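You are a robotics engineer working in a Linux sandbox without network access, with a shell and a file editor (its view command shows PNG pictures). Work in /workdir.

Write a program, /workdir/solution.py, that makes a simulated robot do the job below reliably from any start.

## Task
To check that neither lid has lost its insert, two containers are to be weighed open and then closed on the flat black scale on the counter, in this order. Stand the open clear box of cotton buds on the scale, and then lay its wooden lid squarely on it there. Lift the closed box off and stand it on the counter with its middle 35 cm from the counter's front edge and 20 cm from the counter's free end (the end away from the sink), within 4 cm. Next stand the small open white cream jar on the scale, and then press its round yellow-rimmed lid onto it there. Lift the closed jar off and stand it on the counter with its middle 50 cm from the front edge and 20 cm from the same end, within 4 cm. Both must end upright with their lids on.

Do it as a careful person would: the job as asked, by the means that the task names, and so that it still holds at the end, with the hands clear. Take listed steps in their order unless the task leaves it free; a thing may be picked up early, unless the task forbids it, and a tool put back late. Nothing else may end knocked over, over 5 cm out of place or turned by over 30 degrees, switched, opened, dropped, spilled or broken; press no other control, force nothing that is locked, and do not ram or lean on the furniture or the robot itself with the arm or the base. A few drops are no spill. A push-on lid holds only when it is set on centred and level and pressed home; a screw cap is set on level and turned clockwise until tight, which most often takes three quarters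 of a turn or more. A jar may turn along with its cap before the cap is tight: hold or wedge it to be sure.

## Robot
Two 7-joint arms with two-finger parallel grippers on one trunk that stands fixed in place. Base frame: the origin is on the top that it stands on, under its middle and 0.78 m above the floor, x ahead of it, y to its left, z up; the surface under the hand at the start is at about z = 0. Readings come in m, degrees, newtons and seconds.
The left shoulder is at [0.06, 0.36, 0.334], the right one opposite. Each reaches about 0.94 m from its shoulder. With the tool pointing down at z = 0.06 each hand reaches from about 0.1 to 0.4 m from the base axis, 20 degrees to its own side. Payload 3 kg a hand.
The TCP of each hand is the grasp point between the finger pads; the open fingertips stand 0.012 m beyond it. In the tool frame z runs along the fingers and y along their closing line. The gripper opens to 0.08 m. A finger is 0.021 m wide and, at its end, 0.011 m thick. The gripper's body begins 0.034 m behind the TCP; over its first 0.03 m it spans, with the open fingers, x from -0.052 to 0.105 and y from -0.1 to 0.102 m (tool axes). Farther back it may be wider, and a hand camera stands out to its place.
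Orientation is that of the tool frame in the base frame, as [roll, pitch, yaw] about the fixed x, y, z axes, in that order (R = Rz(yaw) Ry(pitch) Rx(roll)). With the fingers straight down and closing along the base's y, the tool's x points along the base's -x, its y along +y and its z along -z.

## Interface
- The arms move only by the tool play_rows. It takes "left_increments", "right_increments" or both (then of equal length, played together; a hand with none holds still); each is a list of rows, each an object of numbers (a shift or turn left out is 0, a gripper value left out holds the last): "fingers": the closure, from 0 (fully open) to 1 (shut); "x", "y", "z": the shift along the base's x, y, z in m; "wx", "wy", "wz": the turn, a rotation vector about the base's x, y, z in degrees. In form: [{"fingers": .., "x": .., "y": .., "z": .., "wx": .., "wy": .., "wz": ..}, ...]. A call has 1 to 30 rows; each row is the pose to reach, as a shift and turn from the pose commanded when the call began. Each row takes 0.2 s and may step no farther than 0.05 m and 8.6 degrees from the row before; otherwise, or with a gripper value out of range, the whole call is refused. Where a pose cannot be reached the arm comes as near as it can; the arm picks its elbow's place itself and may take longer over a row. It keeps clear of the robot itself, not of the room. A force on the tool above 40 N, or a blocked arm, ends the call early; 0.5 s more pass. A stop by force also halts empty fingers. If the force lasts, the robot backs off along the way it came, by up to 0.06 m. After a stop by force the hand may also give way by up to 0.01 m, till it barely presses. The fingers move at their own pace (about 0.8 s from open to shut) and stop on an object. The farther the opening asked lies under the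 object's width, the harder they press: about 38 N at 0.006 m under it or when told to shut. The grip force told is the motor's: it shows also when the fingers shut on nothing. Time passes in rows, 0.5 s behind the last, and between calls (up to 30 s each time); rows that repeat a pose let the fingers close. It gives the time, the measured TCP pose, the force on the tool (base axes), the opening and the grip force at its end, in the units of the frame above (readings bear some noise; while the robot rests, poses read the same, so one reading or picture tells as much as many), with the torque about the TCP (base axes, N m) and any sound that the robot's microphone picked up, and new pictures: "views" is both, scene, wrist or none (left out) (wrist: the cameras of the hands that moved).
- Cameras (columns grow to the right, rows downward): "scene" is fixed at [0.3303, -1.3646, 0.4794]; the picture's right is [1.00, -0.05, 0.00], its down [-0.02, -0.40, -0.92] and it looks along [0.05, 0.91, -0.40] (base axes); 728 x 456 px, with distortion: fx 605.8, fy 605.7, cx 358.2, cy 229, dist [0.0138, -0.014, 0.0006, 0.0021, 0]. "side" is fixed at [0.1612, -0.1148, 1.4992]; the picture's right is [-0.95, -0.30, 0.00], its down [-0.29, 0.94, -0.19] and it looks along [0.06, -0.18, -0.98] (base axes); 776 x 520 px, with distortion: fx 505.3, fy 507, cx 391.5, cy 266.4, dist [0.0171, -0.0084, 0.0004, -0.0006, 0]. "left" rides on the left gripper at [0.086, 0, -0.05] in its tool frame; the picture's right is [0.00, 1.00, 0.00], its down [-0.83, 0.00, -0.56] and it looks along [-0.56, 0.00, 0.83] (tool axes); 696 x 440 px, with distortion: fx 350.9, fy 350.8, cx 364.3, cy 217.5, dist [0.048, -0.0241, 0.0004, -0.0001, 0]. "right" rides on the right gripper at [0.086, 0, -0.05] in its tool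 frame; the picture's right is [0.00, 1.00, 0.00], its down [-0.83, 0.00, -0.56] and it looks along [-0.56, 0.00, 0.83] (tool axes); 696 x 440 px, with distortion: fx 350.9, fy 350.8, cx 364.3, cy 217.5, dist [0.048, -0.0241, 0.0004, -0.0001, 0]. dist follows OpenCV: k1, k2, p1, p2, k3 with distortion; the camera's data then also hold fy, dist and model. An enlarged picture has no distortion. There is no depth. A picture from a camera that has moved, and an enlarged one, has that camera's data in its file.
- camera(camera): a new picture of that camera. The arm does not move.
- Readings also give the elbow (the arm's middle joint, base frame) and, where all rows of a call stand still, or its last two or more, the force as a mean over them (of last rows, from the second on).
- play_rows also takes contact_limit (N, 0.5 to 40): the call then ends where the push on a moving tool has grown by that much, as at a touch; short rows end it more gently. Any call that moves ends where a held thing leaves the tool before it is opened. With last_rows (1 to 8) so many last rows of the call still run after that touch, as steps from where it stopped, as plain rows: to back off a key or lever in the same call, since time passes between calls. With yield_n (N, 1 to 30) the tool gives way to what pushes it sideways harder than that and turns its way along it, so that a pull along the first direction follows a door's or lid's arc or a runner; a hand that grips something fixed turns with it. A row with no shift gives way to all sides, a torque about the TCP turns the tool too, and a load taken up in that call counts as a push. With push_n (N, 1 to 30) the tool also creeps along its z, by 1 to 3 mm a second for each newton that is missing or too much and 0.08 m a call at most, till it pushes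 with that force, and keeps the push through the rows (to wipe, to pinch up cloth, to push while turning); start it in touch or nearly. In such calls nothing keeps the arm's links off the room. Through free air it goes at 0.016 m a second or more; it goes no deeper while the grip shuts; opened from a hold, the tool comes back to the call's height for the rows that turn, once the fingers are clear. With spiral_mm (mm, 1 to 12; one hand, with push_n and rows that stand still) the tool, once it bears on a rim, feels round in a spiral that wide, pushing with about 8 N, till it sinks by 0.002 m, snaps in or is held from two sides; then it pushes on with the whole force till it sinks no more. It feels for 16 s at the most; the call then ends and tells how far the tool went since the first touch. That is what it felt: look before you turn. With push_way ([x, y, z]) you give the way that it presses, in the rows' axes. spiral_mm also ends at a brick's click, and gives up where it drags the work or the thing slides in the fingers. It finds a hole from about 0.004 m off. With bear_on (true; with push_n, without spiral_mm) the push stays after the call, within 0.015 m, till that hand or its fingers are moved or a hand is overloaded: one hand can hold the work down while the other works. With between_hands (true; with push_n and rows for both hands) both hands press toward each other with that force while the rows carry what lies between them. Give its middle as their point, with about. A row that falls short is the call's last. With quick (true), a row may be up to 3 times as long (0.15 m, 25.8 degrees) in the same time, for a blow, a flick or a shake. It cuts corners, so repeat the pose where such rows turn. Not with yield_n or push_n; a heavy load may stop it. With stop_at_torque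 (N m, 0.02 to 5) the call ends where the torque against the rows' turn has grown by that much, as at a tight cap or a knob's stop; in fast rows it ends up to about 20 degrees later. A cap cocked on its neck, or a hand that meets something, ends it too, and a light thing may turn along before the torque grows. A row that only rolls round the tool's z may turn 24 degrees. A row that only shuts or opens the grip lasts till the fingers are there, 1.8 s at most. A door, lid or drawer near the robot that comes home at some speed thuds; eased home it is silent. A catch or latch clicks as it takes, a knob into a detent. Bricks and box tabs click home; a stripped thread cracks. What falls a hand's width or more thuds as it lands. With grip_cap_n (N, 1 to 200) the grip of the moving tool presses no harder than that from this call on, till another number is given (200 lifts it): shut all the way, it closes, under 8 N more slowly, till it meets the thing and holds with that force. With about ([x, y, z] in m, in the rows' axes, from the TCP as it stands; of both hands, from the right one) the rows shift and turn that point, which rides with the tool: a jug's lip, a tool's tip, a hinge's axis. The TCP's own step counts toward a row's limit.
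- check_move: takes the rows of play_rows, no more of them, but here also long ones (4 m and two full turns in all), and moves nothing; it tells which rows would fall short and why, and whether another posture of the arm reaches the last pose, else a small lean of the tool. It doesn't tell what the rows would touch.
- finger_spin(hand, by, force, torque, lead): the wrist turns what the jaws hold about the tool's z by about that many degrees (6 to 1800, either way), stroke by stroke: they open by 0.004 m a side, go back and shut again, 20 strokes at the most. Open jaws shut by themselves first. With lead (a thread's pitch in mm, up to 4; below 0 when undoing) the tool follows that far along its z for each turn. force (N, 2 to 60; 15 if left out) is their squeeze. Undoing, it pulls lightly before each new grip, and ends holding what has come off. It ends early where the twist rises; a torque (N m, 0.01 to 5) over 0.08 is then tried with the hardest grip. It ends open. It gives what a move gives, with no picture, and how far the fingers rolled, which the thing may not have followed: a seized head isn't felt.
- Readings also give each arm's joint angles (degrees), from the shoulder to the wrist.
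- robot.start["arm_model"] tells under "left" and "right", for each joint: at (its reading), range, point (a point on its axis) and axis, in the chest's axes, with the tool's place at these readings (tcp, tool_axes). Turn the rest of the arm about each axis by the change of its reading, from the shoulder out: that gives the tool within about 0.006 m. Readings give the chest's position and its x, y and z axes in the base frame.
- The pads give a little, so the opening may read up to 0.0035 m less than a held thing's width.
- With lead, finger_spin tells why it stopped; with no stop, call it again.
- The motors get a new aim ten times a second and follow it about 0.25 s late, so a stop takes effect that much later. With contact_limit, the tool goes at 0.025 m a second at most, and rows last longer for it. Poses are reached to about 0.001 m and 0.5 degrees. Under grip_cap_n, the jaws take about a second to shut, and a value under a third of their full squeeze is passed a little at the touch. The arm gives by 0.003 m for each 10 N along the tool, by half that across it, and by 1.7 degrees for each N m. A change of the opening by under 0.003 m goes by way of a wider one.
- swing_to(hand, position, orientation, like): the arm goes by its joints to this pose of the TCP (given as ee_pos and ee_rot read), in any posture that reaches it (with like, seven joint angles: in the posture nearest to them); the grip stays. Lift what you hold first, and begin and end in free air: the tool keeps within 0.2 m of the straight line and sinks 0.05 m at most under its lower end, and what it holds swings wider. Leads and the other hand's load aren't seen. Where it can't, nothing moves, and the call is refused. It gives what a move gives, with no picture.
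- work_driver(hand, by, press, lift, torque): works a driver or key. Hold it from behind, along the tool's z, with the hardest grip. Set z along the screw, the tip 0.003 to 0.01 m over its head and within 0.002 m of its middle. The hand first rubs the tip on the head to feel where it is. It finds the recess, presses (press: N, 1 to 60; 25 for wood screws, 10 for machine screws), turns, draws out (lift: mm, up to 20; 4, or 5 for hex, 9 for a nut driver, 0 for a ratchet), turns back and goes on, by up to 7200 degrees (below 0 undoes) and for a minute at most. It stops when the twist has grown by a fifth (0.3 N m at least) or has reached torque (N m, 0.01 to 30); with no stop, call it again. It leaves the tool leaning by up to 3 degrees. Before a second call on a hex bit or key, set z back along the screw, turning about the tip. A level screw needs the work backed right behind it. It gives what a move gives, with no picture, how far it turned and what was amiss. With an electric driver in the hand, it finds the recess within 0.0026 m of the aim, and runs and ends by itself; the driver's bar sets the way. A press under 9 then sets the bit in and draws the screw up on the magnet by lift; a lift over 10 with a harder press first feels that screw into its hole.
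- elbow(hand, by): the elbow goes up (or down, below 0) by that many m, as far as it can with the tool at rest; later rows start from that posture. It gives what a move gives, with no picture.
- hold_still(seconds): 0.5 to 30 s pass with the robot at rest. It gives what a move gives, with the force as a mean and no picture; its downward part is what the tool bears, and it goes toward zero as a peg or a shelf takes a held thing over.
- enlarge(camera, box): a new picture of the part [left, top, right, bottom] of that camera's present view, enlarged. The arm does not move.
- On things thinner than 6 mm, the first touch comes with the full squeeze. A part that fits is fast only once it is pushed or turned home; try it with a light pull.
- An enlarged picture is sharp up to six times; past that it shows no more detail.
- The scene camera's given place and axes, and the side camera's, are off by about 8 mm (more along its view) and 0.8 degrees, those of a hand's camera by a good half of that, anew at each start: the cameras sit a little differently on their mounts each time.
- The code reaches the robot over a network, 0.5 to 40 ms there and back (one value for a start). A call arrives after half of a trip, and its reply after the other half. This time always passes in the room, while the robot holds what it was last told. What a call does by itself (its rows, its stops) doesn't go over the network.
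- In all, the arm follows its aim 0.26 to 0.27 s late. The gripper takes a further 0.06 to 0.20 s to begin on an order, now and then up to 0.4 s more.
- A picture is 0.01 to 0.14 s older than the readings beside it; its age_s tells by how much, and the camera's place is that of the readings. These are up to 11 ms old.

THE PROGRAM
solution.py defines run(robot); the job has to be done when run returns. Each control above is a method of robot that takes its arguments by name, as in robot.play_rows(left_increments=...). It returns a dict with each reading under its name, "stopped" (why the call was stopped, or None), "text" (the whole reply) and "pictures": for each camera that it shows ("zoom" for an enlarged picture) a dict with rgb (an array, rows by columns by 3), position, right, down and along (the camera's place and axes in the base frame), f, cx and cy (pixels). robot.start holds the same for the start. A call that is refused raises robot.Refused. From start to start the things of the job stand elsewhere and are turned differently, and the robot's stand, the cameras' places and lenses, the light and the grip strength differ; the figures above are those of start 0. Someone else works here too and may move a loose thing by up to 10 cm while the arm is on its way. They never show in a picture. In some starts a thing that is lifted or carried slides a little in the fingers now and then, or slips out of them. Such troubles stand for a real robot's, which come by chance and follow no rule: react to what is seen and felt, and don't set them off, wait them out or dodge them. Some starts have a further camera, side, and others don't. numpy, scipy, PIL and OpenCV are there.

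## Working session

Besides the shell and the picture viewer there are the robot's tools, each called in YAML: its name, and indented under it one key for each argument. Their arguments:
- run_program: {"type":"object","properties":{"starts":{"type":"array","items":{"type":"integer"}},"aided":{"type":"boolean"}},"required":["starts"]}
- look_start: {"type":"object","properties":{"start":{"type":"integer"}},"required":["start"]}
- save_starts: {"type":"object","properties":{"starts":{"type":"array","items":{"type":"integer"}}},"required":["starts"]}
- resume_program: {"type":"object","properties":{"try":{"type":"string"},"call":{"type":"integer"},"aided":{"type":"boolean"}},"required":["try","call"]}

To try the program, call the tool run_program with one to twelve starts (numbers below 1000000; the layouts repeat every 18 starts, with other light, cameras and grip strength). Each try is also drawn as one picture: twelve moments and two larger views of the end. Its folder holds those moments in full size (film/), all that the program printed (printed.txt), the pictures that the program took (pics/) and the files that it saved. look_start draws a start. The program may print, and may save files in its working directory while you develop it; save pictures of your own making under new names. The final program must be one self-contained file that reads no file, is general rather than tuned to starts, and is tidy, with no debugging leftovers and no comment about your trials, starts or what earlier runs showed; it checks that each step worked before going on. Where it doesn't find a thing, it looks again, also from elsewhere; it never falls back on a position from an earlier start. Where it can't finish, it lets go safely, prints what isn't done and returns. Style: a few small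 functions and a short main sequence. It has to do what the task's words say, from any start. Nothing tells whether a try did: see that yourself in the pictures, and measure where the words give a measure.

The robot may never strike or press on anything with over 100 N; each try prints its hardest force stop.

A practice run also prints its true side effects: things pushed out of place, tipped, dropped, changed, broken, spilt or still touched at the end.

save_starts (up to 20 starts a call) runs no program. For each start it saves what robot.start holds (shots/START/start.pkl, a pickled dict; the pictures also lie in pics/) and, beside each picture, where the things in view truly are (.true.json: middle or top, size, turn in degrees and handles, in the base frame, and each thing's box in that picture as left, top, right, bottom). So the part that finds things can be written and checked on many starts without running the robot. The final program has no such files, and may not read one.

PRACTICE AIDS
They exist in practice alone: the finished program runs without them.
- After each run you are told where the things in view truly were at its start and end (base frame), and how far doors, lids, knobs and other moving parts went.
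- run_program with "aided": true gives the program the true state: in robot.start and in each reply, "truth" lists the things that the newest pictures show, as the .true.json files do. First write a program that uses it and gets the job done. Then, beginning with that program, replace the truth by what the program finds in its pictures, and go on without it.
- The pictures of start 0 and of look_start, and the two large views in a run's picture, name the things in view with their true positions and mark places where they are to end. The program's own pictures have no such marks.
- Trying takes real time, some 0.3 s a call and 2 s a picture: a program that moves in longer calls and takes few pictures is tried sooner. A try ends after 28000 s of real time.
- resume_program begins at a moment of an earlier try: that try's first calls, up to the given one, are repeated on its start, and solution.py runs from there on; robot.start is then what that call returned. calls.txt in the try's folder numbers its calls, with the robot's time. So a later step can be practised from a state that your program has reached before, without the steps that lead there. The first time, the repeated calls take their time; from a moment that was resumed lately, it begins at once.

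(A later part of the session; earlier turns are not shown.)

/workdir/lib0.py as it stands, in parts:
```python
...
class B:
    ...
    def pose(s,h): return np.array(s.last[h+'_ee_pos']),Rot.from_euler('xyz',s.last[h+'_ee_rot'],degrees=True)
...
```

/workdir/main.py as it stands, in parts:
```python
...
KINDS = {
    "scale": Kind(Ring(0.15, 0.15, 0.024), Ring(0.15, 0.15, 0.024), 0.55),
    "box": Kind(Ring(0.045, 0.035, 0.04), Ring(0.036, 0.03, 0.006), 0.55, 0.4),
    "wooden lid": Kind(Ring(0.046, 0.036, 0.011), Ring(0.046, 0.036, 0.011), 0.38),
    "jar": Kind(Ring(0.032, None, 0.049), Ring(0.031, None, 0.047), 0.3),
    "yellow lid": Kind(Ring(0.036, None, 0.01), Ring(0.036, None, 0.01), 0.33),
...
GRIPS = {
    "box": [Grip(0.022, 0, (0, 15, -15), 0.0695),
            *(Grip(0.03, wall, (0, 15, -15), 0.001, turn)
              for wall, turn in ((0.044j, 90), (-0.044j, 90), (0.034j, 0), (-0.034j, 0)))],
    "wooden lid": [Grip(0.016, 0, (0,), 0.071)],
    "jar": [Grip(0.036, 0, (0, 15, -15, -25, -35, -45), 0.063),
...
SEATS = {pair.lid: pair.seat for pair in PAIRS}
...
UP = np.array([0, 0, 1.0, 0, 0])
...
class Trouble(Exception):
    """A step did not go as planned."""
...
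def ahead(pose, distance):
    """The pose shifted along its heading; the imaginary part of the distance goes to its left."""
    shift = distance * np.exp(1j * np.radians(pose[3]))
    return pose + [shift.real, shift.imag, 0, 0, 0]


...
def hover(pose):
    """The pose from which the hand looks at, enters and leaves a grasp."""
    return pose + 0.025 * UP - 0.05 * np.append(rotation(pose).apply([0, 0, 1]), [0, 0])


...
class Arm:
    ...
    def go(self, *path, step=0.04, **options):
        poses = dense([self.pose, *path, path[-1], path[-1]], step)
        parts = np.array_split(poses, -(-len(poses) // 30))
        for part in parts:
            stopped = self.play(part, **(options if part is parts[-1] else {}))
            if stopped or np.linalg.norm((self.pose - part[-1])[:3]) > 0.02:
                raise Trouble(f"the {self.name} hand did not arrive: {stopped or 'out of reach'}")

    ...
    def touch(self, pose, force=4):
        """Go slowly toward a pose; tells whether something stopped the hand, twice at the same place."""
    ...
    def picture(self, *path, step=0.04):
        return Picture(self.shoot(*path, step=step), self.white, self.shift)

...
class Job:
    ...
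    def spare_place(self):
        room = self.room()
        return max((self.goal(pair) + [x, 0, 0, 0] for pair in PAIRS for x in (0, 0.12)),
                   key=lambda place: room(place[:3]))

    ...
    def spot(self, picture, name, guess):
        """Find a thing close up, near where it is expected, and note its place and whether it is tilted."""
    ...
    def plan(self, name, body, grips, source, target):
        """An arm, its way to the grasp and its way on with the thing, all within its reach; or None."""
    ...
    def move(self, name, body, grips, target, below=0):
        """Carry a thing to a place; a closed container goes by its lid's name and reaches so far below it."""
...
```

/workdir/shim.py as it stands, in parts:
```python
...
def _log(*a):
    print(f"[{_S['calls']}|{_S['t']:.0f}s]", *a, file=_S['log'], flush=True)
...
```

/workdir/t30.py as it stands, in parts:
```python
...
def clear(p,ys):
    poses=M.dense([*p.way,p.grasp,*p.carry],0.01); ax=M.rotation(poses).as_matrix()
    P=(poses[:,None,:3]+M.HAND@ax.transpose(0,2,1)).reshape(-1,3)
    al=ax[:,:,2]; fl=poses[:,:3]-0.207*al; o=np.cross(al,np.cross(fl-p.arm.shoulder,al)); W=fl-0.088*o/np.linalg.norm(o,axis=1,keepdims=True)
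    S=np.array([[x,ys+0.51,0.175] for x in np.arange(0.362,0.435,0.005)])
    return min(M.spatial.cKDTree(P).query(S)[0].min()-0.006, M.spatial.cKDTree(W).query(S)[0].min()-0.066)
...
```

```bash
cd /workdir && sed -n 420,1000p main.py
```

```text
        return self.reply["stopped"]

    def go(self, *path, step=0.04, **options):
        poses = dense([self.pose, *path, path[-1], path[-1]], step)
        parts = np.array_split(poses, -(-len(poses) // 30))
        for part in parts:
            stopped = self.play(part, **(options if part is parts[-1] else {}))
            if stopped or np.linalg.norm((self.pose - part[-1])[:3]) > 0.02:
                raise Trouble(f"the {self.name} hand did not arrive: {stopped or 'out of reach'}")

    def settle(self, pose):
        """Correct the small error that a longer move leaves."""
        for _ in range(4):
            if np.linalg.norm((self.pose - pose)[:3]) > 0.0005:
                self.play([pose])

    def touch(self, pose, force=4):
        """Go slowly toward a pose; tells whether something stopped the hand, twice at the same place."""
        for _ in range(4):
            start, poses = self.pose, dense([self.pose, pose], 0.002)
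            if not self.play([*poses[:-20:10], *poses[-20:]], contact_limit=force):
                return False
            if np.linalg.norm((self.pose - start)[:3]) < 0.001:
                break
        return True

    def grip(self, closure):
        self.trail = None
        self.note(self.robot.play_rows(**{self.name + "_increments": [{"fingers": closure}] * 2}), self.pose[3])

    def put_back(self):
        """Take the held thing back the way it came and set it down."""
        poses = dense(self.trail)
        self.go(*poses[np.linalg.norm((poses - self.pose)[:, :3], axis=1).argmin()::-1])
        self.touch(self.trail[0] - 0.003 * UP)
        self.grip(0)

    def hook_on(self, hook, seated):
        """Bring the held lid's front edge against the rim, level the lid and let it sink under a light push."""
        low = seated + hook.above * UP
        start, end = (tipped(ahead(low, way * hook.slide), hook) for way in (-1, 1))
        above = start + 0.008 * UP
        self.go(at_height(self.pose, max(above[2], self.pose[2] - 0.01)), above)
        self.settle(above)
        self.touch(start)
        self.play([*np.linspace(self.pose, end, 5)[1:], *np.linspace(end, ahead(low, 0.75 * hook.slide), 6)])
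        self.play([self.pose] * 8, push_n=4)

    def seat(self, pair, seated):
        """Put the held lid on and press it home; where it stays up on the rim, try a little to the side."""
        self.snapped, limit = False, seated[2] + 0.002
        for shift in (0, 0.002j, -0.002j, -pair.hook.slide, pair.hook.slide, 0):
            self.hook_on(pair.hook, ahead(seated, shift))
            # The lid may have slid in the fingers, so it also counts as sunk well under where it met the rim.
            limit = max(limit, self.pose[2] - 0.0035)
            met = self.touch(at_height(self.pose, seated[2] - 0.007), 12 if pair.snaps else 3)
            if self.snapped or (met and seated[2] - 0.004 < self.pose[2] < limit):
                return
        raise Trouble(f"the {pair.lid} does not go on")

    def shoot(self, *path, step=0.04):
        self.go(*path, step=step, views="wrist")
        return self.reply["pictures"][self.name]

    def picture(self, *path, step=0.04):
        return Picture(self.shoot(*path, step=step), self.white, self.shift)

    def azimuth(self, points):
        return np.degrees(np.arctan2(points[..., 1] - self.shoulder[1], points[..., 0] - self.shoulder[0]))

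    def arc(self, a, b):
        """Poses after a, up to b, that keep their distance from the shoulder rather than cut past it."""
        poses = np.linspace(a, b, 5)
        radius = np.linspace(*(np.linalg.norm(p[:2] - self.shoulder[:2]) for p in (a, b)), 5)
        angle = np.radians(np.linspace(self.azimuth(a), self.azimuth(b), 5))
        poses[:, :2] = self.shoulder[:2] + radius[:, None] * np.stack([np.cos(angle), np.sin(angle)], -1)
        return list(poses[1:])

    def over(self, pose):
        """The way from here to above a pose, at a height that clears everything on the counter."""
        start = at_height(self.pose, max(self.pose[2], CRUISE))
        return [start, *self.arc(start, at_height(pose, max(pose[2], CRUISE)))]

    def strain(self, room, path, load=None):
        """How near a path comes to things and to the arm's limits; infinite if it is not fit to try."""
        poses = dense([path[0], *path], 0.025)
        axes = rotation(poses).as_matrix()
        along = axes[:, :, 2]
        flange = poses[:, :3] - 0.207 * along
        out = np.cross(along, np.cross(flange - self.shoulder, along))
        wrist = flange - 0.088 * out / np.linalg.norm(out, axis=1, keepdims=True)
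        span = np.linalg.norm(wrist - self.shoulder, axis=1)
        twist = abs(self.side * (poses[:, 3] - self.azimuth(flange)) + 45).max()
        if span.min() < 0.215 or span.max() > 0.695 or twist > 150:
            return np.inf
        body = HAND if load is None else np.concatenate([HAND, load])
        clear = min(room(poses[:, None, :3] + body @ axes.transpose(0, 2, 1)).min(),
                    room(wrist - [0, 0, 0.04]).min() - 0.05)
        if clear < 0.009:
            return np.inf
        return 0.03 / min(clear, 0.05) + (abs(span - 0.45).max() / 0.25) ** 4 + (twist / 150) ** 4


def cheapest(options, cost, count=None):
    """The options of finite cost, the cheapest first."""
    rated = sorted(((cost(option), option) for option in options), key=lambda item: item[0])
    return [option for price, option in rated if price < np.inf][:count]


def grasps(body, grip, place):
    """All poses of a hand that hold a thing at this place; one of free yaw (NaN) may lie any way."""
    free = body.b is None or np.isnan(place[3])
    headings = np.arange(-270, 270, 15) if free else (place[3] + grip.turn) % 180 + np.arange(-360, 360, 180)
    return [ahead(np.array([*place[:2], place[2] + grip.z, heading, lean]), grip.ahead)
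            for heading in headings for lean in grip.leans]


def load_points(body, grip, lean):
    """The held thing's corners in the tool's axes, with some room under it."""
    points = outline_points([body._replace(z=-0.008), body])[::1 if body.b else 4]
    pose = ahead(np.array([0, 0, grip.z, grip.turn, lean]), grip.ahead)
    return rotation(pose).inv().apply(points - pose[:3])


def vias(pose):
    """The pose itself, and poses that lead out sideways from a tight spot beside the trunk."""
    return [pose + [dx, dy, 0, 0, 0] for dx, dy in ((0, 0), (0.1, 0), (0.2, 0), (0.15, 0.06), (0.15, -0.06))]


def approaches(arm, room, pose):
    """Paths from the hand's home to a pose, the easiest first."""
    paths = [[arm.home, *arm.arc(arm.home, at_height(via, CRUISE)), via, pose] for via in vias(pose)]
    return cheapest(paths, lambda path: arm.strain(room, path) + 2 * np.linalg.norm(path[-1] - path[-2]), 3)


def carries(arm, room, grasp, ends, load, lifts):
    """Paths that lift a thing and bring it over one of the end poses, as low and as direct as can be."""
    def path(end, via, lift, bend):
        top = at_height(grasp, grasp[2] + lift)
        via, high = at_height(via, top[2]), at_height(end, max(top[2], end[2] + 0.015))
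        middle = bend * np.array(arm.arc(via, high)) + (1 - bend) * np.linspace(via, high, 5)[1:]
        middle[:, 2] = top[2], high[2], high[2], high[2]
        return [top, via, *middle, end]

    paths = [path(*choice) for choice in product(ends, vias(grasp), lifts, (0, 1))]
    return cheapest(paths, lambda p: arm.strain(room, p[:-1], load) + 20 * (p[0][2] - grasp[2])
                    + 3 * np.linalg.norm(p[1] - p[0]) + abs(p[-1][3] - grasp[3]) / 180, 4)


# ---------------------------------------------------------------- the job

class Job:
    def __init__(self, robot):
        self.robot = robot
        self.arms = [Arm(robot, "left"), Arm(robot, "right")]
        self.places, self.let_go = {}, {}
        self.pressed, self.tilted, self.tried = set(), set(), []
        self.corner = self.cells = self.heights = None

    def seeing(self):
        """The arms whose cameras have been measured in."""
        return [arm for arm in self.arms if arm.shift is not None]

    def support(self, place):
        return SCALE_TOP * (abs(place - self.places["scale"])[:2].max() < KINDS["scale"].body.a)

    def on_pan(self, place):
        return abs(place - self.places["scale"])[:2].max() < 0.06

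    def pan(self, yaw=np.nan):
        return np.array([*self.places["scale"][:2], SCALE_TOP, yaw])

    def goal(self, pair):
        front, end = self.corner
        inward = np.sign(self.places["scale"][1] - end)
        return np.array([front + pair.goal[0], end + pair.goal[1] * inward, 0, np.nan])

    def spare_place(self):
        room = self.room()
        return max((self.goal(pair) + [x, 0, 0, 0] for pair in PAIRS for x in (0, 0.12)),
                   key=lambda place: room(place[:3]))

    def covered(self, pair):
        """Whether the lid lies on top of its container, well or badly."""
        lid, container = self.places.get(pair.lid), self.places.get(pair.container)
        if lid is None or container is None:
            return lid is not None and lid[2] > self.support(lid) + pair.seat / 2
        return depth_in(KINDS[pair.container].body, *(lid - container)[:2], container[3]) > -0.01

    def shut(self, pair):
        """Whether the lid was felt going home on the scale, and is seen to be still on."""
        return pair.lid in self.pressed and self.covered(pair) and (pair.snaps or pair.lid not in self.tilted)

    def done(self, pair):
        return self.shut(pair) and np.linalg.norm((self.places[pair.lid] - self.goal(pair))[:2]) < 0.02

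    # Looking over the counter.

    def find_scale(self):
        pictures = []
        for inward in (0, 0.24):
            for arm in self.arms:
                shot = arm.shoot(arm.home - [0, inward * arm.side, 0, 0, 0])
                pictures.append(Picture(shot, counter_colour([shot]), np.zeros(3)))
                arm.go(arm.home)
            place = detect("scale", pictures, (-0.1, 0.8, -1.1, 1.1), [0])
            if place is not None:
                return place
        raise Trouble("the scale is not found")

    def sweep(self, arm, middle):
        """Two strips of pictures over the arm's share of the counter around this y."""
        stops = [y for y in middle + np.arange(-0.36, 0.49, 0.12) if -0.1 < y * arm.side < 0.86]
        if len(stops) < 3:
            return []
        strips = [[arm.shoot(np.array([x, y, 0.46, 0, lean])) for y in order]
                  for x, lean, order in ((0.36, -45, stops), (0.46, -10, stops[::-1]))]
        arm.go(arm.home)
        if arm.shift is None:
            arm.white, arm.shift = counter_colour(sum(strips, [])), mount_shift(sum(strips, []))
        return [[Picture(shot, arm.white, arm.shift) for shot in strip] for strip in strips]

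    def survey(self, offset):
        """Find the scale, the counter's edges, what stands in the way and the things of the job."""
        scale = self.places["scale"] if self.places else self.find_scale()
        self.read_survey([strip for arm in self.arms for strip in self.sweep(arm, scale[1] + offset)], scale)

    def read_survey(self, strips, scale):
        pictures = sum(strips, [])
        self.corner = counter_corner(pictures, scale)
        self.cells = grid(-0.2, 0.85, scale[1] - 0.7, scale[1] + 0.9, CELL, 0)
        self.heights = height_map(strips, self.cells)
        wall = self.cells[(self.heights == 1).all(1).argmax(), 0, 0]
        area = (self.corner[0], wall, scale[1] - 0.5, scale[1] + 0.7)
        self.places, self.let_go = {"scale": match("scale", pictures, area, 0)[1]}, {}
        for pair in PAIRS:
            self.locate(pair.lid, pictures, area, [0, pair.seat])
            if not self.shut(pair):
                self.locate(pair.container, pictures, area, [0])
        for name, place in self.places.items():
            body = KINDS[name].body
            self.heights[self.covers(body, place, 0.02) & (self.heights < place[2] + body.z + 0.04)] = 0
            self.heights[self.covers(body, place, 0.008) & (self.heights < 1)] = 0
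        self.heights *= without_specks(self.heights > 0, 8)

    def locate(self, name, pictures, area, seats):
        """Note the place of a thing that lies at one of these heights above the counter or the scale."""
        place = detect(name, pictures, area, [seat + SCALE_TOP / 2 for seat in seats])
        if place is not None:
            self.places[name] = max((match(name, pictures, around(place, 0.09), seat + self.support(place))
                                     for seat in seats), key=lambda item: item[0])[1]

    def spot(self, picture, name, guess):
        """Find a thing close up, near where it is expected, and note its place and whether it is tilted."""
        near, *other_sides = around(guess, 0.15)
        place = detect(name, [picture], (max(near, self.corner[0]), *other_sides), [guess[2]], 0.6)
        if place is None:
            raise Trouble(f"the {name} is not where it was expected")
        floor = self.support(place)
        outline = "cream" if name == "jar" and not floor else name
        # The jar's pale colour tells its place only to a centimetre.
        starts = [place, guess, *(place + 0.01 * way for way in COMPASS[::4])] if name == "jar" else [place]
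        place, share = lock_on(picture, outline, starts, free_z=name in SEATS)
        level = min(floor, floor + SEATS.get(name, 0), key=lambda z: abs(z - place[2]))
        # A loose lid that is caught on the rim stands only a little higher, or fits only a little less well.
        slack, least = (0.0025, 0.95) if name == "wooden lid" and level > floor else (0.005, KINDS[name].share)
        if abs(place[2] - level) < slack and share > least:
            self.tilted.discard(name)
            place = fit(picture, outline, at_height(place, level))[0]
        elif np.linalg.norm((place - guess)[:2]) > 0.035:
            raise Trouble(f"the {name} is not seen clearly")
        elif name in SEATS:
            self.tilted.add(name)
        self.places[name] = place
        return place

    # Finding a free way.

    def covers(self, body, place, margin=0):
        return depth_in(body, self.cells[..., 0] - place[0], self.cells[..., 1] - place[1], place[3]) > -margin

    def room(self, *skip, berth=0):
        """A function that gives the level distance from points to whatever stands higher than they.

        Tall things count as wider by the berth, and as higher: a thin spout or handle may go unseen.
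        """
        heights = self.heights.copy()
        if berth:
            tall = np.maximum(heights, 0.19) * ((heights > 0.14) & (heights < 1) & (self.cells[..., 0] > 0.2))
            disc = cv2.getStructuringElement(cv2.MORPH_ELLIPSE, (2 * round(berth / CELL) + 1,) * 2)
            heights = np.maximum(heights, cv2.dilate(tall, disc))
        standing = [(KINDS[name].body, place) for name, place in self.places.items() if name not in skip]
        standing += [(Ring(0.065, None, 0.4), np.append(arm.shoulder[:2], [0, 0])) for arm in self.arms]
        for body, place in standing:
            heights = np.maximum(heights, self.covers(body, place) * (place[2] + body.z))
        layers = np.array([cv2.distanceTransform(np.uint8(heights <= z + 0.001), cv2.DIST_L2, 5)
                           for z in np.arange(0, 0.42, CELL)]).transpose(1, 2, 0) * CELL

        def distance(points):
            index = ((points - self.cells[0, 0]) / CELL + [0.5, 0.5, 0.2]).astype(int)
            return layers[tuple(np.moveaxis(index.clip(0, np.subtract(layers.shape, 1)), -1, 0))]
        return distance

    def options(self, room, body, grip, source, target):
        """Cost, arm, grasp and end poses of the ways to move a thing, the most promising first."""
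        found = []
        for arm in self.seeing():
            ends = [(arm.strain(room, [hover(end), end]), end) for end in grasps(body, grip, target)]
            for grasp in grasps(body, grip, source):
                tries = sum(np.allclose(grasp, other, 0, [0.02, 0.02, 0.01, 7, 1]) for other in self.tried)
                price = arm.strain(room, [hover(grasp), grasp]) + abs(grasp[4]) / 30
                price += tries if tries < 3 else np.inf
                fitting = sorted(((cost + abs(end[3] - grasp[3]) / 180, end) for cost, end in ends
                                  if end[4] == grasp[4] and cost + price < np.inf), key=lambda item: item[0])
                if fitting:
                    found.append((price + fitting[0][0], arm, grasp, [end for _, end in fitting[:5:2]]))
        return sorted(found, key=lambda item: item[0])

    def plan(self, name, body, grips, source, target):
        """An arm, its way to the grasp and its way on with the thing, all within its reach; or None."""
        for grip, (berth, heights) in product(grips, LEEWAYS):
            room = self.room(name, berth=berth)
            lifts = {max(height - source[2], 0.02) for height in heights}
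            for _, arm, grasp, ends in self.options(room, body, grip, source, target)[:60]:
                paths = carries(arm, room, grasp, ends, load_points(body, grip, grasp[4]), lifts)
                ways = approaches(arm, room, hover(grasp)) if paths else []
                way = next((way for way in ways if arm.reaches([*way[1:], grasp])), None)
                for carry in paths if way else []:
                    if arm.reaches([*way[1:], grasp, *carry]):
                        return Plan(arm, grip, way[1:], grasp, carry)
        return None

    # Handling.

    def pick(self, plan, name, body, below=0):
        """Look at a thing from close by and take it; False if the plan does not suit it as it lies."""
        arm, grip, way, grasp, carry = plan
        was_tilted = name in self.tilted
        self.tried.append(grasp)
        place = self.spot(arm.picture(*way), name, self.places[name])
        fresh = min(grasps(body, grip._replace(leans=[grasp[4]]), place - [0, 0, below, 0]),
                    key=lambda pose: abs(pose[3] - grasp[3]))
        if np.any(abs(fresh - grasp)[:4] > [0.015, 0.015, 0.008, 12]) or was_tilted != (name in self.tilted):
            self.tried.pop()
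            return False
        if not arm.reaches([hover(fresh), fresh, *carry]):
            return False
        arm.go(hover(fresh), (hover(fresh) + fresh) / 2 + 0.01 * UP)
        arm.settle((hover(fresh) + fresh) / 2 + 0.01 * UP)
        if arm.touch(fresh):
            raise Trouble(f"a finger met something beside the {name}")
        arm.settle(fresh)
        arm.grip(1)
        if abs(arm.gap - grip.gap) > 0.004:
            arm.grip(0)
            raise Trouble(f"the {name} is not in the fingers")
        arm.trail = [arm.pose, *carry[:-1]]
        return True

    def move(self, name, body, grips, target, below=0):
        """Carry a thing to a place; a closed container goes by its lid's name and reaches so far below it."""
        plan = self.plan(name, body, grips, self.places[name] - [0, 0, below, 0], target)
        if plan is None:
            raise Trouble(f"no hand has a free way to move the {name}")
        if self.pick(plan, name, body, below):
            arm = plan.arm
            arm.go(*plan.carry[:-1], step=0.03)
            if not arm.touch(plan.carry[-1] - 0.008 * UP):
                self.pressed.discard(name)
                raise Trouble(f"the {name} did not meet its stand")
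            arm.grip(0)
            self.let_go[name] = arm.pose
            self.tried.clear()
            self.spot(arm.picture(hover(arm.pose)), name, target + [0, 0, below, 0])

    def stroke(self, room, grip, place, slide):
        """An arm, its way and a pose at a place, from which the fingertips can slide on so far; or None."""
        poses = product(self.seeing(), grasps(Ring(0, None, 0), grip, place))
        for arm, pose in cheapest(poses, lambda c: c[0].strain(room, [hover(c[1]), c[1], c[1] + slide]), 10):
            for way in approaches(arm, room, hover(pose)):
                if arm.reaches([*way[1:], pose, pose + slide]):
                    return arm, way[1:], pose
        return None

    def slides(self, name, room):
        """Shifts that would take a flat thing to where a hand has room to grip it, the easiest first."""
        place, body = self.places[name], KINDS[name].body

        def cost(shift):
            foot = [body._replace(z=0.003)]
            clear = min(room(outline_points(foot, place + shift * part)).min() for part in (0.4, 0.7, 1))
            if clear < 0.006 or self.support(place + 1.3 * shift) < self.support(place):
                return np.inf
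            return 10 * np.linalg.norm(shift) + min(
                arm.strain(room, [hover(grasp), grasp])
                for arm in self.seeing() for grasp in grasps(body, GRIPS[name][0], place + shift))

        return cheapest([length * way for length in np.arange(0.04, 0.15, 0.02) for way in COMPASS], cost, 6)

    def drag(self, name):
        """Slide a lid out of a tight spot, under the shut fingertips."""
        room, before = self.room(name), self.places[name]
        before[2] = self.support(before)
        for shift, grip in product(self.slides(name, room), PRESSES):
            slide = np.append(shift, 0)
            if found := self.stroke(room, grip, before + 0.006 * shift / np.linalg.norm(shift), slide):
                break
        else:
            raise Trouble(f"no hand can take the {name}")
        arm, way, press = found
        was_tilted = name in self.tilted
        moved = (self.spot(arm.picture(*way), name, before) - before)[:2]
        if np.linalg.norm(moved) > 0.02 or was_tilted != (name in self.tilted):
            return
        press[:2] += moved
        arm.grip(1)
        arm.go(press + 0.03 * UP)
        if not arm.touch(press - 0.006 * UP):
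            raise Trouble(f"the {name} was not under the fingers")
        arm.play(dense([arm.pose, arm.pose + slide], 0.006), push_n=4, push_way=[0, 0, -1])
        arm.go(hover(press + slide))
        arm.grip(0)
        self.spot(arm.picture(arm.pose), name, before + shift)

    def nudge_off(self, name, prop):
        """Push a fallen thing off the prop's edge with the shut fingertips; False if it doesn't lean there."""
        place, body, edge = self.places[name], KINDS[name].body, KINDS[prop].body

        def depth(points):
            return depth_in(edge, *(points[..., :2] - self.places[prop][:2]).T, self.places[prop][3]).max()

        # The lid of a leaning, closed container stands farther out than the container's foot.
        gap = 0.03 if place[2] > SCALE_TOP else 0.004
        if depth(place) > (0 if prop == "scale" else -0.01) or depth(outline_points([body], place)) < -gap:
            return False
        away = min(COMPASS, key=lambda way: depth(place + 0.05 * way))
        slide = np.append(away, 0) * (0.1 + depth(place))
        behind = at_height(place - 0.075 * away, self.places[prop][2] + edge.z)
        found = self.stroke(self.room(name), NUDGE, behind, slide)
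        if found:
            arm, way, pose = found
            arm.go(*way)
            arm.grip(1)
            arm.touch(pose)
            arm.touch(arm.pose + slide, 8)
            self.clear_hands()
        return bool(found)

    # The steps.

    def stand_on_scale(self, pair):
        name, body, room = pair.container, KINDS[pair.container].body, self.room(pair.container)

        def later(yaw):
            """How hard it will be to take the closed container off again."""
            ways = self.options(room, body, pair.grip, self.pan(yaw), self.goal(pair))
            return ways[0][0] if ways else np.inf

        self.move(name, body, GRIPS[name], self.pan(min(range(-90, 90, 15), key=later) if body.b else 0))

    def put_lid_on(self, pair):
        body, lid, before = KINDS[pair.lid].body, self.places[pair.lid], self.places[pair.container]
        self.pressed.discard(pair.lid)
        grips = [] if pair.lid in self.tilted else GRIPS[pair.lid]
        plan = self.plan(pair.lid, body, grips, lid, before + [0, 0, pair.seat + 0.01, 0])
        if plan is None:
            return self.drag(pair.lid)
        arm, way, carry = plan.arm, plan.way, plan.carry
        # The container is measured with the camera and heading that will bring the lid, so that errors cancel.
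        look = at_height(carry[-1], before[2] + 0.1)
        container = self.spot(arm.picture(*arm.over(look), look), pair.container, before)
        if np.linalg.norm((container - before)[:2]) > 0.02:
            return
        if not self.pick(plan._replace(way=[*arm.over(way[-2]), *way[-2:]]), pair.lid, body):
            return
        hang = arm.pose[2] - self.places[pair.lid][2]
        held = held_place(arm.picture(*carry[:-1], step=0.03), pair.lid, arm.pose[:4] - [0, 0, hang, 0])
        heading = arm.pose[3]
        if body.b:
            held = squared(held, arm.pose)
            if pair.container in self.let_go:
                container = squared(container, self.let_go[pair.container])
            heading += seen_from(arm.pose, container)[1] - seen_from(arm.pose, held)[1]
        seated = np.array([*container[:2], container[2] + pair.seat + arm.pose[2] - held[2], heading, 0])
        arm.seat(pair, ahead(seated, -seen_from(arm.pose, held)[0]))
        arm.grip(0)
        self.pressed.add(pair.lid)
        del self.places[pair.container]
        self.spot(arm.picture(hover(arm.pose)), pair.lid, container + [0, 0, pair.seat, 0])

    def move_closed(self, pair, target):
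        lid = KINDS[pair.lid].body
        self.move(pair.lid, lid._replace(z=pair.seat + lid.z), [pair.grip], target, pair.seat)

    def reopen(self, pair):
        """Take off a lid that lies badly; if it was only jolted, the closed thing first goes back on the scale."""
        if pair.lid in self.pressed and self.places[pair.lid][2] < pair.seat + 0.004:
            return self.move_closed(pair, self.pan())
        self.pressed.discard(pair.lid)
        grip = GRIPS[pair.lid][0]
        self.move(pair.lid, KINDS[pair.lid].body, [grip, grip._replace(z=grip.z + 0.001, leans=(-25,))],
                  self.spare_place())

    def next_step(self, pair):
        if self.shut(pair):
            self.move_closed(pair, self.goal(pair))
        elif self.covered(pair):
            self.reopen(pair)
        elif pair.lid not in self.places or pair.container not in self.places:
            raise Trouble(f"the {pair.container} or its lid is not found")
        elif self.on_pan(self.places[pair.container]):
            self.put_lid_on(pair)
        else:
            self.stand_on_scale(pair)

    def way_home(self, arm):
        rooms = (self.room(*KINDS, berth=berth) for berth in BERTHS)
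        ways = (way[-2::-1] for room in rooms for way in approaches(arm, room, arm.pose))
        return next(filter(arm.reaches, chain(ways, [arm.over(arm.home)])), None)

    def park(self, arm):
        """Take an empty hand home by a free way, and give its arm the posture that it began with."""
        # From under the other hand it first has to back out toward its own side.
        aside = at_height(arm.pose + [0, 0.2 * arm.side, 0, 0, 0], max(arm.pose[2], 0.14))
        if not self.way_home(arm) and self.room(*KINDS)(np.linspace(arm.pose, aside)[:, :3]).min() > 0.11:
            arm.go(aside)
        arm.go(*(self.way_home(arm) or arm.over(arm.home)))
        turn = rotation(arm.home).as_euler("xyz", True)
        arm.note(self.robot.swing_to(hand=arm.name, position=arm.home[:3].tolist(), orientation=turn.tolist(),
                                     like=arm.posture), 0)

    def clear_hands(self):
        """Put back whatever is still held, and take the hands home."""
        for arm in self.arms:
            if arm.posture is None and arm.pose[2] < 0.4:
                arm.go(arm.pose + [-0.04, 0, 0.42 - arm.pose[2], 0, 0])
        for arm in sorted(self.arms, key=lambda arm: -arm.side * arm.pose[1]):
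            if arm.trail:
                arm.put_back()
            if arm.pose[2] < 0.07 or arm.gap < 0.078:
                arm.go(hover(arm.pose))
            if arm.gap < 0.078:
                arm.grip(0)
            if arm.posture is None or self.heights is None:
                arm.go(arm.home)
                arm.posture = list(arm.reply[arm.name + "_joint angles"])
            elif np.linalg.norm((arm.pose - arm.home)[:3]) > 0.02:
                self.park(arm)

    def work(self, offset):
        """Look over the counter and do what is left to do; True if nothing was."""
        self.clear_hands()
        self.survey(offset)
        if any(self.nudge_off(name, prop) for name, prop in PROPS if {name, prop} <= set(self.places)):
            self.survey(offset)
        todo = [pair for pair in PAIRS if not self.done(pair)]
        for pair in todo:
            for _ in range(10):
                if not self.done(pair):
                    self.next_step(pair)
                    self.clear_hands()
            if not self.done(pair):
                raise Trouble(f"the {pair.container} does not stay as it is put")
        return not todo


def run(robot):
    warnings.simplefilter("ignore")
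    job = Job(robot)
    for offset in (0, 0.06, -0.04) * 4:
        try:
            if job.work(offset):
                print("Both containers were weighed open and closed, and stand shut at their places.")
                return
        except (Trouble, robot.Refused) as trouble:
            print(f"Looking again: {trouble}.")
    with suppress(Trouble, robot.Refused):
        job.clear_hands()
    print("Not done:", ", ".join(pair.container for pair in PAIRS if not job.done(pair)) or "the last check")
```

```bash
cd /workdir && ls -d */ | head -50; ls runs 2>/dev/null | tail -30; cat sl.sh sl2.sh; cat shim.py
```

```text
pics/
runs/
shots/
start0/
v/
040_start229
040_start230
041_start227
042_start227
043_start227
043_start231
043_start232
043_start233
043_start234
043_start235
043_start236
043_start237
043_start245
043_start247
043_start248
043_start263
044_start300
044_start301
044_start302
044_start303
044_start304
044_start305
044_start306
044_start307
044_start308
044_start309
044_start310
044_start311
045_start306
045_start311
#!/bin/bash
# sl.sh run start [from-line]
grep -v 'check:' runs/$1_start$2/log.txt | grep -v '^ \|^Runtime\|^$' | sed -e "s/'stops so far[^']*'//; s/stopped in row \([0-9]*\) ([a-z]* hand): the force on the tool changed.*\[/T\1 [/; s/array(//g; s/  */ /g; s/play_rows/pr/; s/\[\]//" | grep -v 'grip [a-z]* 0 ' | cut -c1-${W:-200}
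#!/bin/bash
./sl.sh $1 $2 | grep -v 'detect\|settle' | awk '!/ fit /{if(p!="")print p; p=""; print} / fit /{p=$0}'


# ================= development shim
import pickle as _pk, time as _time, traceback as _tb
np.set_printoptions(precision=4, suppress=True, linewidth=200)
_N = {'cotton bud box': 'box', 'cotton bud box lid': 'wooden lid', 'body butter jar': 'jar', 'bathroom scale': 'scale'}
_S = dict(truth={}, n=0, calls=0, checks=0, t=0, log=None, k=0)
def _log(*a):
    print(f"[{_S['calls']}|{_S['t']:.0f}s]", *a, file=_S['log'], flush=True)
class _Robot:
    def __init__(s, r): s._r = r; s.start = r.start; s.Refused = r.Refused
    def __getattr__(s, n):
        f = getattr(s._r, n)
        def call(**k):
            r = f(**k); _S['calls'] += 1; _S['t'] = r.get('t', _S['t'])
            if n == 'check_move':
                _S['checks'] += 1
                if 'short' in r['text']: print('      check:', r['text'][:230].replace('\n', ' '), file=_S['log'])
            else:
                extra = [l for l in r['text'].split('\n') if l and not l.startswith(('left_', 'right_', 't:', 'chest', 'left joints', 'right joints', 'stops so far')) and 'png' not in l]
                if r.get('stopped') or extra or 'contact_limit' in k or 'push_n' in k:
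                    h = 'left' if 'left_increments' in k or k.get('hand') == 'left' else 'right'
                    _log('  ', n, h, r[h + '_ee_pos'], 'F', r[h + '_contact_force'], 'gap', r[h + '_finger_gap'], (r.get('stopped') or '')[:70], [e[:120] for e in extra if not (r.get('stopped') and r['stopped'][:20] in e)])
            if r.get('truth') is not None and r.get('pictures'):
                _S['fresh'] = set()
                for t in r['truth']:
                    m = 'yellow lid' if t['name'] == 'lid' and t['size'][0] > 0.05 else _N.get(t['name'])
                    if m: _S['truth'][m] = t; _S['fresh'].add(m)
            return r
        return call
_fit = fit
def fit(picture, outline, place, free_z=False):
    out = _fit(picture, outline, place, free_z)
    name = {'buds': 'box', 'cream': 'jar'}.get(outline, outline); t = _S['truth'].get(name) if name in _S.get('fresh', ()) else None
    e = ''
    if t:
        true = np.array([*t['centre'][:2], t['foot_top_z'][0], t['yaw']]); d = out[0] - true
        e = f"err {(d[:3]*1e3).round(1)} yaw {(d[3]+90)%180-90:.1f} tilt {t['tilt']}"
    _S['n'] += 1
    p = Picture.__new__(Picture); p.__dict__.update(picture.__dict__); p.rgb = p.rgb.astype(np.float16)
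    _pk.dump(dict(pic=p.__dict__, outline=outline, guess=place, out=out, truth=t, free=free_z), open(f"fit{_S['n']:02d}.pkl", 'wb'))
    _log('  fit', _S['n'], outline, out[0], f'share {out[1]:.2f}', e)
    return out
_detect = detect
def detect(name, pictures, area, heights, demand=1.0):
    score, place = max((match(name, pictures, area, z) for z in heights), key=lambda item: item[0])
    if len(pictures) == 1 or score < KINDS[name].least + 0.15: _log('  detect', name, len(pictures), f'{score:.2f}', place)
    return place if score > demand * KINDS[name].least else None
def _wrap(cls, name, after=None):
    f = getattr(cls, name)
    def g(self, *a, **k):
        if after is None: _log(name, getattr(a[0], 'container', a[0]) if a else '')
        r = f(self, *a, **k)
        if after: after(self, a, r)
        return r
    setattr(cls, name, g)
for _n in ('stand_on_scale', 'put_lid_on', 'move', 'drag'): _wrap(Job, _n)
_wrap(Job, 'plan', lambda s, a, p: _log('  plan', _S['checks'], p and f'{p.arm.name} {p.grip.ahead} {p.grasp} via {(p.way[-2] - p.way[-1])[:2]} lift {p.carry[0][2] - p.grasp[2]:.3f} {(p.carry[1] - p.carry[0])[:2]} end {p.carry[-1]}'))
def _sv(s, a, r):
    _log('survey', np.round(s.corner, 3), 'wall', round(s.cells[(s.heights == 1).all(1).argmax(), 0, 0], 3), {k[:3]: v if v is None else v.round(3).tolist() for k, v in s.places.items()}, [None if x.shift is None else (x.shift * 1e3).round(1).tolist() for x in s.arms])
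    _S['k'] += 1; np.save(f"heights{_S['k']}.npy", s.heights.astype(np.float16)); _pk.dump(dict(places=s.places, corner=s.corner, y0=s.cells[0, 0, 1]), open(f"survey{_S['k']}.pkl", 'wb'))
_wrap(Job, 'survey', _sv)
_wrap(Job, 'spot', lambda s, a, r: a[1] in s.tilted and _log('  TILTED', a[1]))
_wrap(Job, 'nudge_off', lambda s, a, r: r and _log('nudged', a))
_wrap(Arm, 'settle', lambda s, a, r: _log('  settle', ((s.pose - a[0])[:3] * 1e3).round(1), s.pose))
_wrap(Arm, 'grip', lambda s, a, r: _log('  grip', s.name, a[0], s.gap, s.reply[s.name + '_finger_force'], s.pose))
_init = Trouble.__init__
def _tr(s, m):
    _log('TROUBLE', m); _init(s, m); _S['tr'] = _S.get('tr', 0) + 1
    if _S['tr'] > _MAXT: raise RuntimeError('too many troubles')
_MAXT = 5
Trouble.__init__ = _tr
_run = run
def run(robot):
    _S['log'] = open('log.txt', 'w')
    try: _run(_Robot(robot))
    except Exception: _log('CRASH', _tb.format_exc()); print('CRASH', _tb.format_exc()[-100:])
    _log('end')
```

```bash
cd /workdir && ls runs/044_start306; cat runs/044_start306/printed.txt; sed -n 225,262p runs/044_start306/calls.txt | cut -c1-260
```

```text
calls.txt
film
film.png
pics
printed.txt
solution.py
Looking again: the box or its lid is not found.
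Looking again: the yellow lid did not meet its stand.
Looking again: the jar or its lid is not found.
Looking again: no hand has a free way to move the yellow lid.
Looking again: no hand has a free way to move the yellow lid.
Looking again: no hand has a free way to move the yellow lid.
Looking again: no hand has a free way to move the yellow lid.
Looking again: no hand has a free way to move the yellow lid.
Looking again: no hand has a free way to move the yellow lid.
Looking again: no hand has a free way to move the yellow lid.
Looking again: no hand has a free way to move the yellow lid.
Looking again: the jar or its lid is not found.
Not done: jar
225 486.8 s play_rows
226 488.1 s play_rows
227 490.6 s play_rows
228 492.8 s play_rows
229 493.5 s play_rows
230 494.6 s play_rows
231 495.9 s play_rows
232 496.5 s check_move
233 500.2 s play_rows
234 501.0 s swing_to
235 501.7 s check_move
236 501.7 s check_move
237 505.2 s play_rows
238 505.7 s check_move
239 507.0 s play_rows
240 507.8 s play_rows
241 508.5 s play_rows
242 509.2 s play_rows
243 510.0 s play_rows
244 514.9 s play_rows
245 516.8 s play_rows
246 520.5 s play_rows
247 525.5 s play_rows
248 528.7 s play_rows
249 531.7 s play_rows
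250 532.8 s play_rows
251 534.1 s play_rows
252 535.5 s play_rows
253 535.7 s check_move
254 539.4 s play_rows
255 540.3 s swing_to
256 543.2 s play_rows
257 545.0 s play_rows
258 546.5 s play_rows
259 548.1 s play_rows
260 549.9 s play_rows
261 551.4 s play_rows
262 553.4 s play_rows
```

```bash
cd /workdir && W=220 ./sl2.sh 045 306 | tail -90
```

```text
[23|42s] survey [-0.064 -1.051] wall 0.7 {'sca': [0.276, -0.592, 0.0, 0.0], 'woo': [0.626, -0.61, 0.0, -60.0], 'box': [0.475, -0.377, 0.0, 6.0], 'yel': [0.51, -0.66, 0.0, 0.0], 'jar': [0.142, -0.138, 0.0, 0.0]} [None, [4
[23|42s] stand_on_scale box
[23|42s] move box
[25|42s] plan 2 right 0 [ 0.4745 -0.3775 0.022 6. 15. ] via [0. 0.] lift 0.042 [0. 0.] end [ 0.276 -0.592 0.046 60. 15. ]
[26|73s] fit 3 box [ 0.4719 -0.3757 0. 5.7 ] share 0.75 
[30|81s] pr right [0.4726, -0.3757, 0.0221] F [0.0, 0.1, 0.6] gap 0.0799 
[35|86s] grip right 1 0.0695 23.2 [ 0.4716 -0.3756 0.022 5.7521 15.1001]
[37|92s] pr right [0.2759, -0.5921, 0.0461] F [0.2, -0.2, 1.1] gap 0.0695 T11 
[38|93s] pr right [0.2761, -0.592, 0.0461] F [-0.5, 0.0, 0.6] gap 0.0695 T2 
[40|96s] fit 6 box [ 0.2776 -0.5861 0.024 59.4 ] share 0.55 
[43|107s] put_lid_on box
[43|107s] plan 4 None
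[43|107s] drag wooden lid
[45|113s] fit 9 wooden lid [ 0.625 -0.6074 0. -57. ] share 1.00 
[46|116s] grip right 1 0.0001 17.5 [ 0.6223 -0.6055 0.099 0.1 -0. ]
[48|121s] pr right [0.621, -0.6034, 0.0228] F [-0.3, 0.2, -0.2] gap 0.0001 T18 
[49|122s] pr right [0.621, -0.6034, 0.0228] F [-0.7, -0.3, 1.3] gap 0.0001 T3 
[50|126s] pr right [0.5509, -0.5334, 0.0227] F [1.6, -0.5, 3.8] gap 0.0001 
[53|130s] fit 12 wooden lid [ 0.556 -0.5389 0. -57.2 ] share 1.00 
[56|137s] put_lid_on box
[58|137s] plan 8 right 0 [ 0.556 -0.5389 0.016 -57.2 0. ] via [0. 0.] lift 0.042 [0. 0.] end [ 0.2776 -0.5861 0.0857 59.4 0. ]
[61|151s] fit 18 wooden lid [ 0.5561 -0.5393 0. -57. ] share 1.00 
[65|159s] pr right [0.5567, -0.5401, 0.0163] F [0.7, -0.2, 0.0] gap 0.0801 
[70|164s] grip right 1 0.071 22.7 [ 0.5563 -0.5391 0.0154 -57.3 -0. ]
[71|166s] pr right [0.479, -0.5527, 0.0626] F [-0.1, 0.4, 0.2] gap 0.0003 stopped in row 10 (right hand): the held thing left the tool; the comm 
[71|166s] TROUBLE the right hand lost what it held
[91|202s] survey [-0.063 -1.053] wall 0.7 {'sca': [0.277, -0.588, 0.0, 0.0], 'woo': [0.541, -0.544, 0.0, -48.0], 'box': [0.278, -0.594, 0.024, 60.0], 'yel': [0.511, -0.66, 0.0, 0.0], 'jar': [0.141, -0.138, 0.0, 0.0]} [No
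[91|202s] put_lid_on box
[93|202s] plan 12 right 0 [ 0.541 -0.544 0.016 -48. 0. ] via [0. 0.] lift 0.042 [0. 0.] end [ 0.2775 -0.594 0.0857 60. 0. ]
[95|236s] fit 24 wooden lid [ 0.54 -0.5422 0. -50.8 ] share 1.00 
[102|246s] pr right [0.541, -0.5427, 0.0159] F [0.0, 0.4, 0.6] gap 0.08 
[107|251s] grip right 1 0.071 22.3 [ 0.5402 -0.5424 0.0164 -50.7995 0.1 ]
[108|256s] fit 26 wooden lid [ 0.2775 -0.5928 0.085 60.1 ] share 0.64 
[113|261s] pr right [0.2754, -0.592, 0.0798] F [0.1, 0.4, 0.6] gap 0.071 
[115|266s] pr right [0.2784, -0.589, 0.0763] F [-0.2, 0.1, 3.7] gap 0.071 
[116|267s] pr right [0.2785, -0.589, 0.0763] F [0.1, 0.9, 0.1] gap 0.071 T2 
[118|269s] fit 29 wooden lid [ 0.2776 -0.5875 0.0597 60.4 ] share 1.00 
[121|277s] move wooden lid
[123|277s] plan 16 right 0.0405 [ 0.2576 -0.6227 0.0425 -119.6 -50. ] via [0. 0.] lift 0.020 [0. 0.] end [ 0.2584 -0.8816 0.0185 -135. -50. ]
[124|284s] fit 32 wooden lid [ 0.2771 -0.5886 0.0597 60.6 ] share 1.00 
[130|293s] pr right [0.2569, -0.6239, 0.0426] F [-0.3, 0.1, 0.0] gap 0.0797 
[131|295s] grip right 1 0.0695 22.4 [ 0.2569 -0.6239 0.0426 -119.5466 -50.1002]
[133|304s] pr right [0.2584, -0.8818, 0.0188] F [-0.5, 1.0, 0.6] gap 0.0695 T19 
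[134|305s] pr right [0.2579, -0.8823, 0.0187] F [-1.0, 0.1, 0.1] gap 0.0695 T3 
[136|307s] fit 35 wooden lid [ 0.2866 -0.8529 0.0357 44.1 ] share 1.00 
[139|316s] stand_on_scale jar
[139|316s] move jar
[141|316s] plan 20 right 0 [ 0.141 -0.138 0.036 30. -25. ] via [0. 0.] lift 0.060 [0. 0.] end [ 0.277 -0.588 0.06 30. -25. ]
[142|325s] fit 52 cream [ 0.1386 -0.1355 0. 0. ] share 0.80 
[146|333s] pr right [0.1385, -0.1349, 0.0354] F [1.2, -0.5, -0.1] gap 0.0801 
[151|338s] grip right 1 0.063 23.0 [ 0.1386 -0.1351 0.036 29.8 -25.1 ]
[153|348s] pr right [0.2769, -0.5879, 0.0606] F [0.2, 0.4, 0.8] gap 0.0628 T18 
[154|349s] pr right [0.277, -0.5878, 0.0606] F [-1.4, -0.8, 1.0] gap 0.0628 T2 
[156|352s] fit 69 jar [ 0.2766 -0.5878 0.024 0. ] share 1.00 
[159|360s] put_lid_on jar
[161|360s] plan 24 right 0 [ 0.511 -0.66 0.0145 -30. 0. ] via [0. 0.] lift 0.042 [0. 0.] end [ 0.2766 -0.5878 0.0915 -30. 0. ]
[163|370s] fit 89 yellow lid [ 0.5101 -0.6599 0. 0. ] share 0.96 
[166|377s] pr right [0.51, -0.6607, 0.0156] F [0.3, 0.1, -0.7] gap 0.08 
[171|381s] grip right 1 0.0705 23.0 [ 0.5098 -0.6604 0.0145 -29.9995 -0.1 ]
[172|385s] pr right [0.2791, -0.588, 0.1072] F [-0.5, -0.1, -0.1] gap 0.0041 stopped in row 17 (right hand): the held thing left the tool; the comm 
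[172|385s] TROUBLE the right hand lost what it held
[190|416s] survey [-0.062 -1.052] wall 0.695 {'sca': [0.274, -0.592, 0.0, 0.0], 'woo': [0.29, -0.852, 0.036, 42.0], 'yel': [0.296, -0.594, 0.067, 0.0]} [None, [4.4, -1.0, 5.7]]
[190|416s] move yellow lid
[192|416s] plan 28 right 0 [ 0.296 -0.594 0.0815 45. 0. ] via [0. 0.] lift 0.020 [0. 0.] end [ 0.438 -0.852 0.0145 45. 0. ]
[193|432s] fit 91 yellow lid [ 0.2949 -0.5918 0.0729 0. ] share 0.53 
[193|432s] TILTED yellow lid
[196|438s] move yellow lid
[198|438s] plan 31 right 0 [ 0.2949 -0.5918 0.0874 45. 0. ] via [0. 0.] lift 0.020 [0. 0.] end [ 0.438 -0.852 0.0145 45. 0. ]
[199|442s] fit 93 yellow lid [ 0.2953 -0.5918 0.0715 0. ] share 0.46 
[199|442s] TILTED yellow lid
[204|450s] pr right [0.2946, -0.5917, 0.0863] F [0.1, 0.1, -0.8] gap 0.0801 
[209|455s] grip right 1 0.0087 23.3 [ 0.2956 -0.5919 0.0871 45.1003 0.1 ]
[210|456s] TROUBLE the yellow lid is not in the fingers
[228|491s] survey [-0.062 -1.053] wall 0.7 {'sca': [0.274, -0.588, 0.0, 0.0], 'woo': [0.29, -0.852, 0.036, 42.0], 'jar': [0.246, -0.558, 0.024, 0.0]} [None, [4.4, -1.0, 5.7]]
[228|491s] TROUBLE the jar or its lid is not found
[243|534s] survey [-0.062 -1.052] wall 0.695 {'sca': [0.274, -0.592, 0.0, 0.0], 'woo': [0.29, -0.852, 0.036, 42.0], 'jar': [0.246, -0.558, 0.024, 0.0]} [None, [4.4, -1.0, 5.7]]
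[243|534s] TROUBLE the jar or its lid is not found
[243|534s] CRASH Traceback (most recent call last):
[243|534s] end
```

```bash
cd /workdir && python3 - <<'E'
s = open('main.py').read()
def rep(a, b):
    global s
    assert s.count(a) == 1, (s.count(a), a)
    s = s.replace(a, b)
rep('''    def put_back(self):
''', '''    def lower(self, pose):
        """Lower the held thing to about this pose, or farther if it has slid; tells whether it stands."""
        return any(self.touch(pose - depth * UP) for depth in (0.008, 0.05))

    def put_back(self):
''')
rep('''        self.touch(self.trail[0] - 0.003 * UP)
''', '''        self.lower(self.trail[0])
''')
rep('''            if not arm.touch(plan.carry[-1] - 0.008 * UP):
                self.pressed.discard(name)
                raise Trouble(f"the {name} did not meet its stand")
            arm.grip(0)
            self.let_go[name] = arm.pose
            self.tried.clear()
''', '''            if not arm.lower(plan.carry[-1]):
                raise Trouble(f"the {name} did not meet its stand")
            arm.grip(0)
            self.let_go[name] = arm.pose
            self.tried.clear()
            if name in SEATS and arm.pose[2] > plan.carry[-1][2] + 0.03:
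                self.pressed.add(name)
                raise Trouble(f"the {name} holds and has brought its container along")
''')
rep('''        self.places, self.let_go = {}, {}
        self.pressed''', '''        self.places, self.let_go, self.seats = {}, {}, {}
        self.pressed''')
rep('''        if np.linalg.norm((container - before)[:2]) > 0.02:
            return
''', '''        self.seats[pair.lid] = container + [0, 0, pair.seat, 0]
        if np.linalg.norm((container - before)[:2]) > 0.02:
            return
''')
rep('''        self.spot(arm.picture(hover(arm.pose)), pair.lid, container + [0, 0, pair.seat, 0])
''', '''        self.spot(arm.picture(hover(arm.pose)), pair.lid, self.seats[pair.lid])
''')
rep('''        grip = GRIPS[pair.lid][0]
        self.move(pair.lid, KINDS[pair.lid].body, [grip, grip._replace(z=grip.z + 0.001, leans=(-25,))],
                  self.spare_place())
''', '''        body, grip, lid = KINDS[pair.lid].body, GRIPS[pair.lid][0], self.places[pair.lid]
        off = complex(*(lid - self.seats.get(pair.lid, lid))[:2])
        if body.b is None and abs(off) > 0.007:
            # Off the middle a round lid hangs down outward, so the fingers have to close across that way.
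            body, grip = body._replace(b=body.a), grip._replace(z=0.008, turn=np.angle(off, deg=True))
        self.move(pair.lid, body, [grip, grip._replace(z=grip.z + 0.001, leans=(-25,))], self.spare_place())
''')
open('main.py', 'w').write(s)
E
cat > askew.py <<'E'

# ================= fixture: lay the lid askew on its container a few times
_seat = Arm.seat
_left = [3]
_rng = [None]
def _fixture(self, pair, seated):
    if _left[0]:
        _left[0] -= 1
        _rng[0] = _rng[0] or np.random.default_rng(int(abs(self.robot.start['left_ee_pos'][0]) * 1e5))
        off = _rng[0].uniform(0.006, 0.026) * np.exp(1j * _rng[0].uniform(0, 2 * np.pi))
        _log('FIXTURE', np.round(off * np.exp(1j * np.radians(seated[3])), 4))
        self.go(ahead(seated, off) + 0.022 * UP)
        self.grip(0)
        raise Trouble("fixture")
    _seat(self, pair, seated)
Arm.seat = _fixture
PAIRS = PAIRS[1:]
_MAXT = 8
E
cat main.py shim.py askew.py > solution.py; python3 -c "import ast;ast.parse(open('solution.py').read())"
```

```text
(no output)
```

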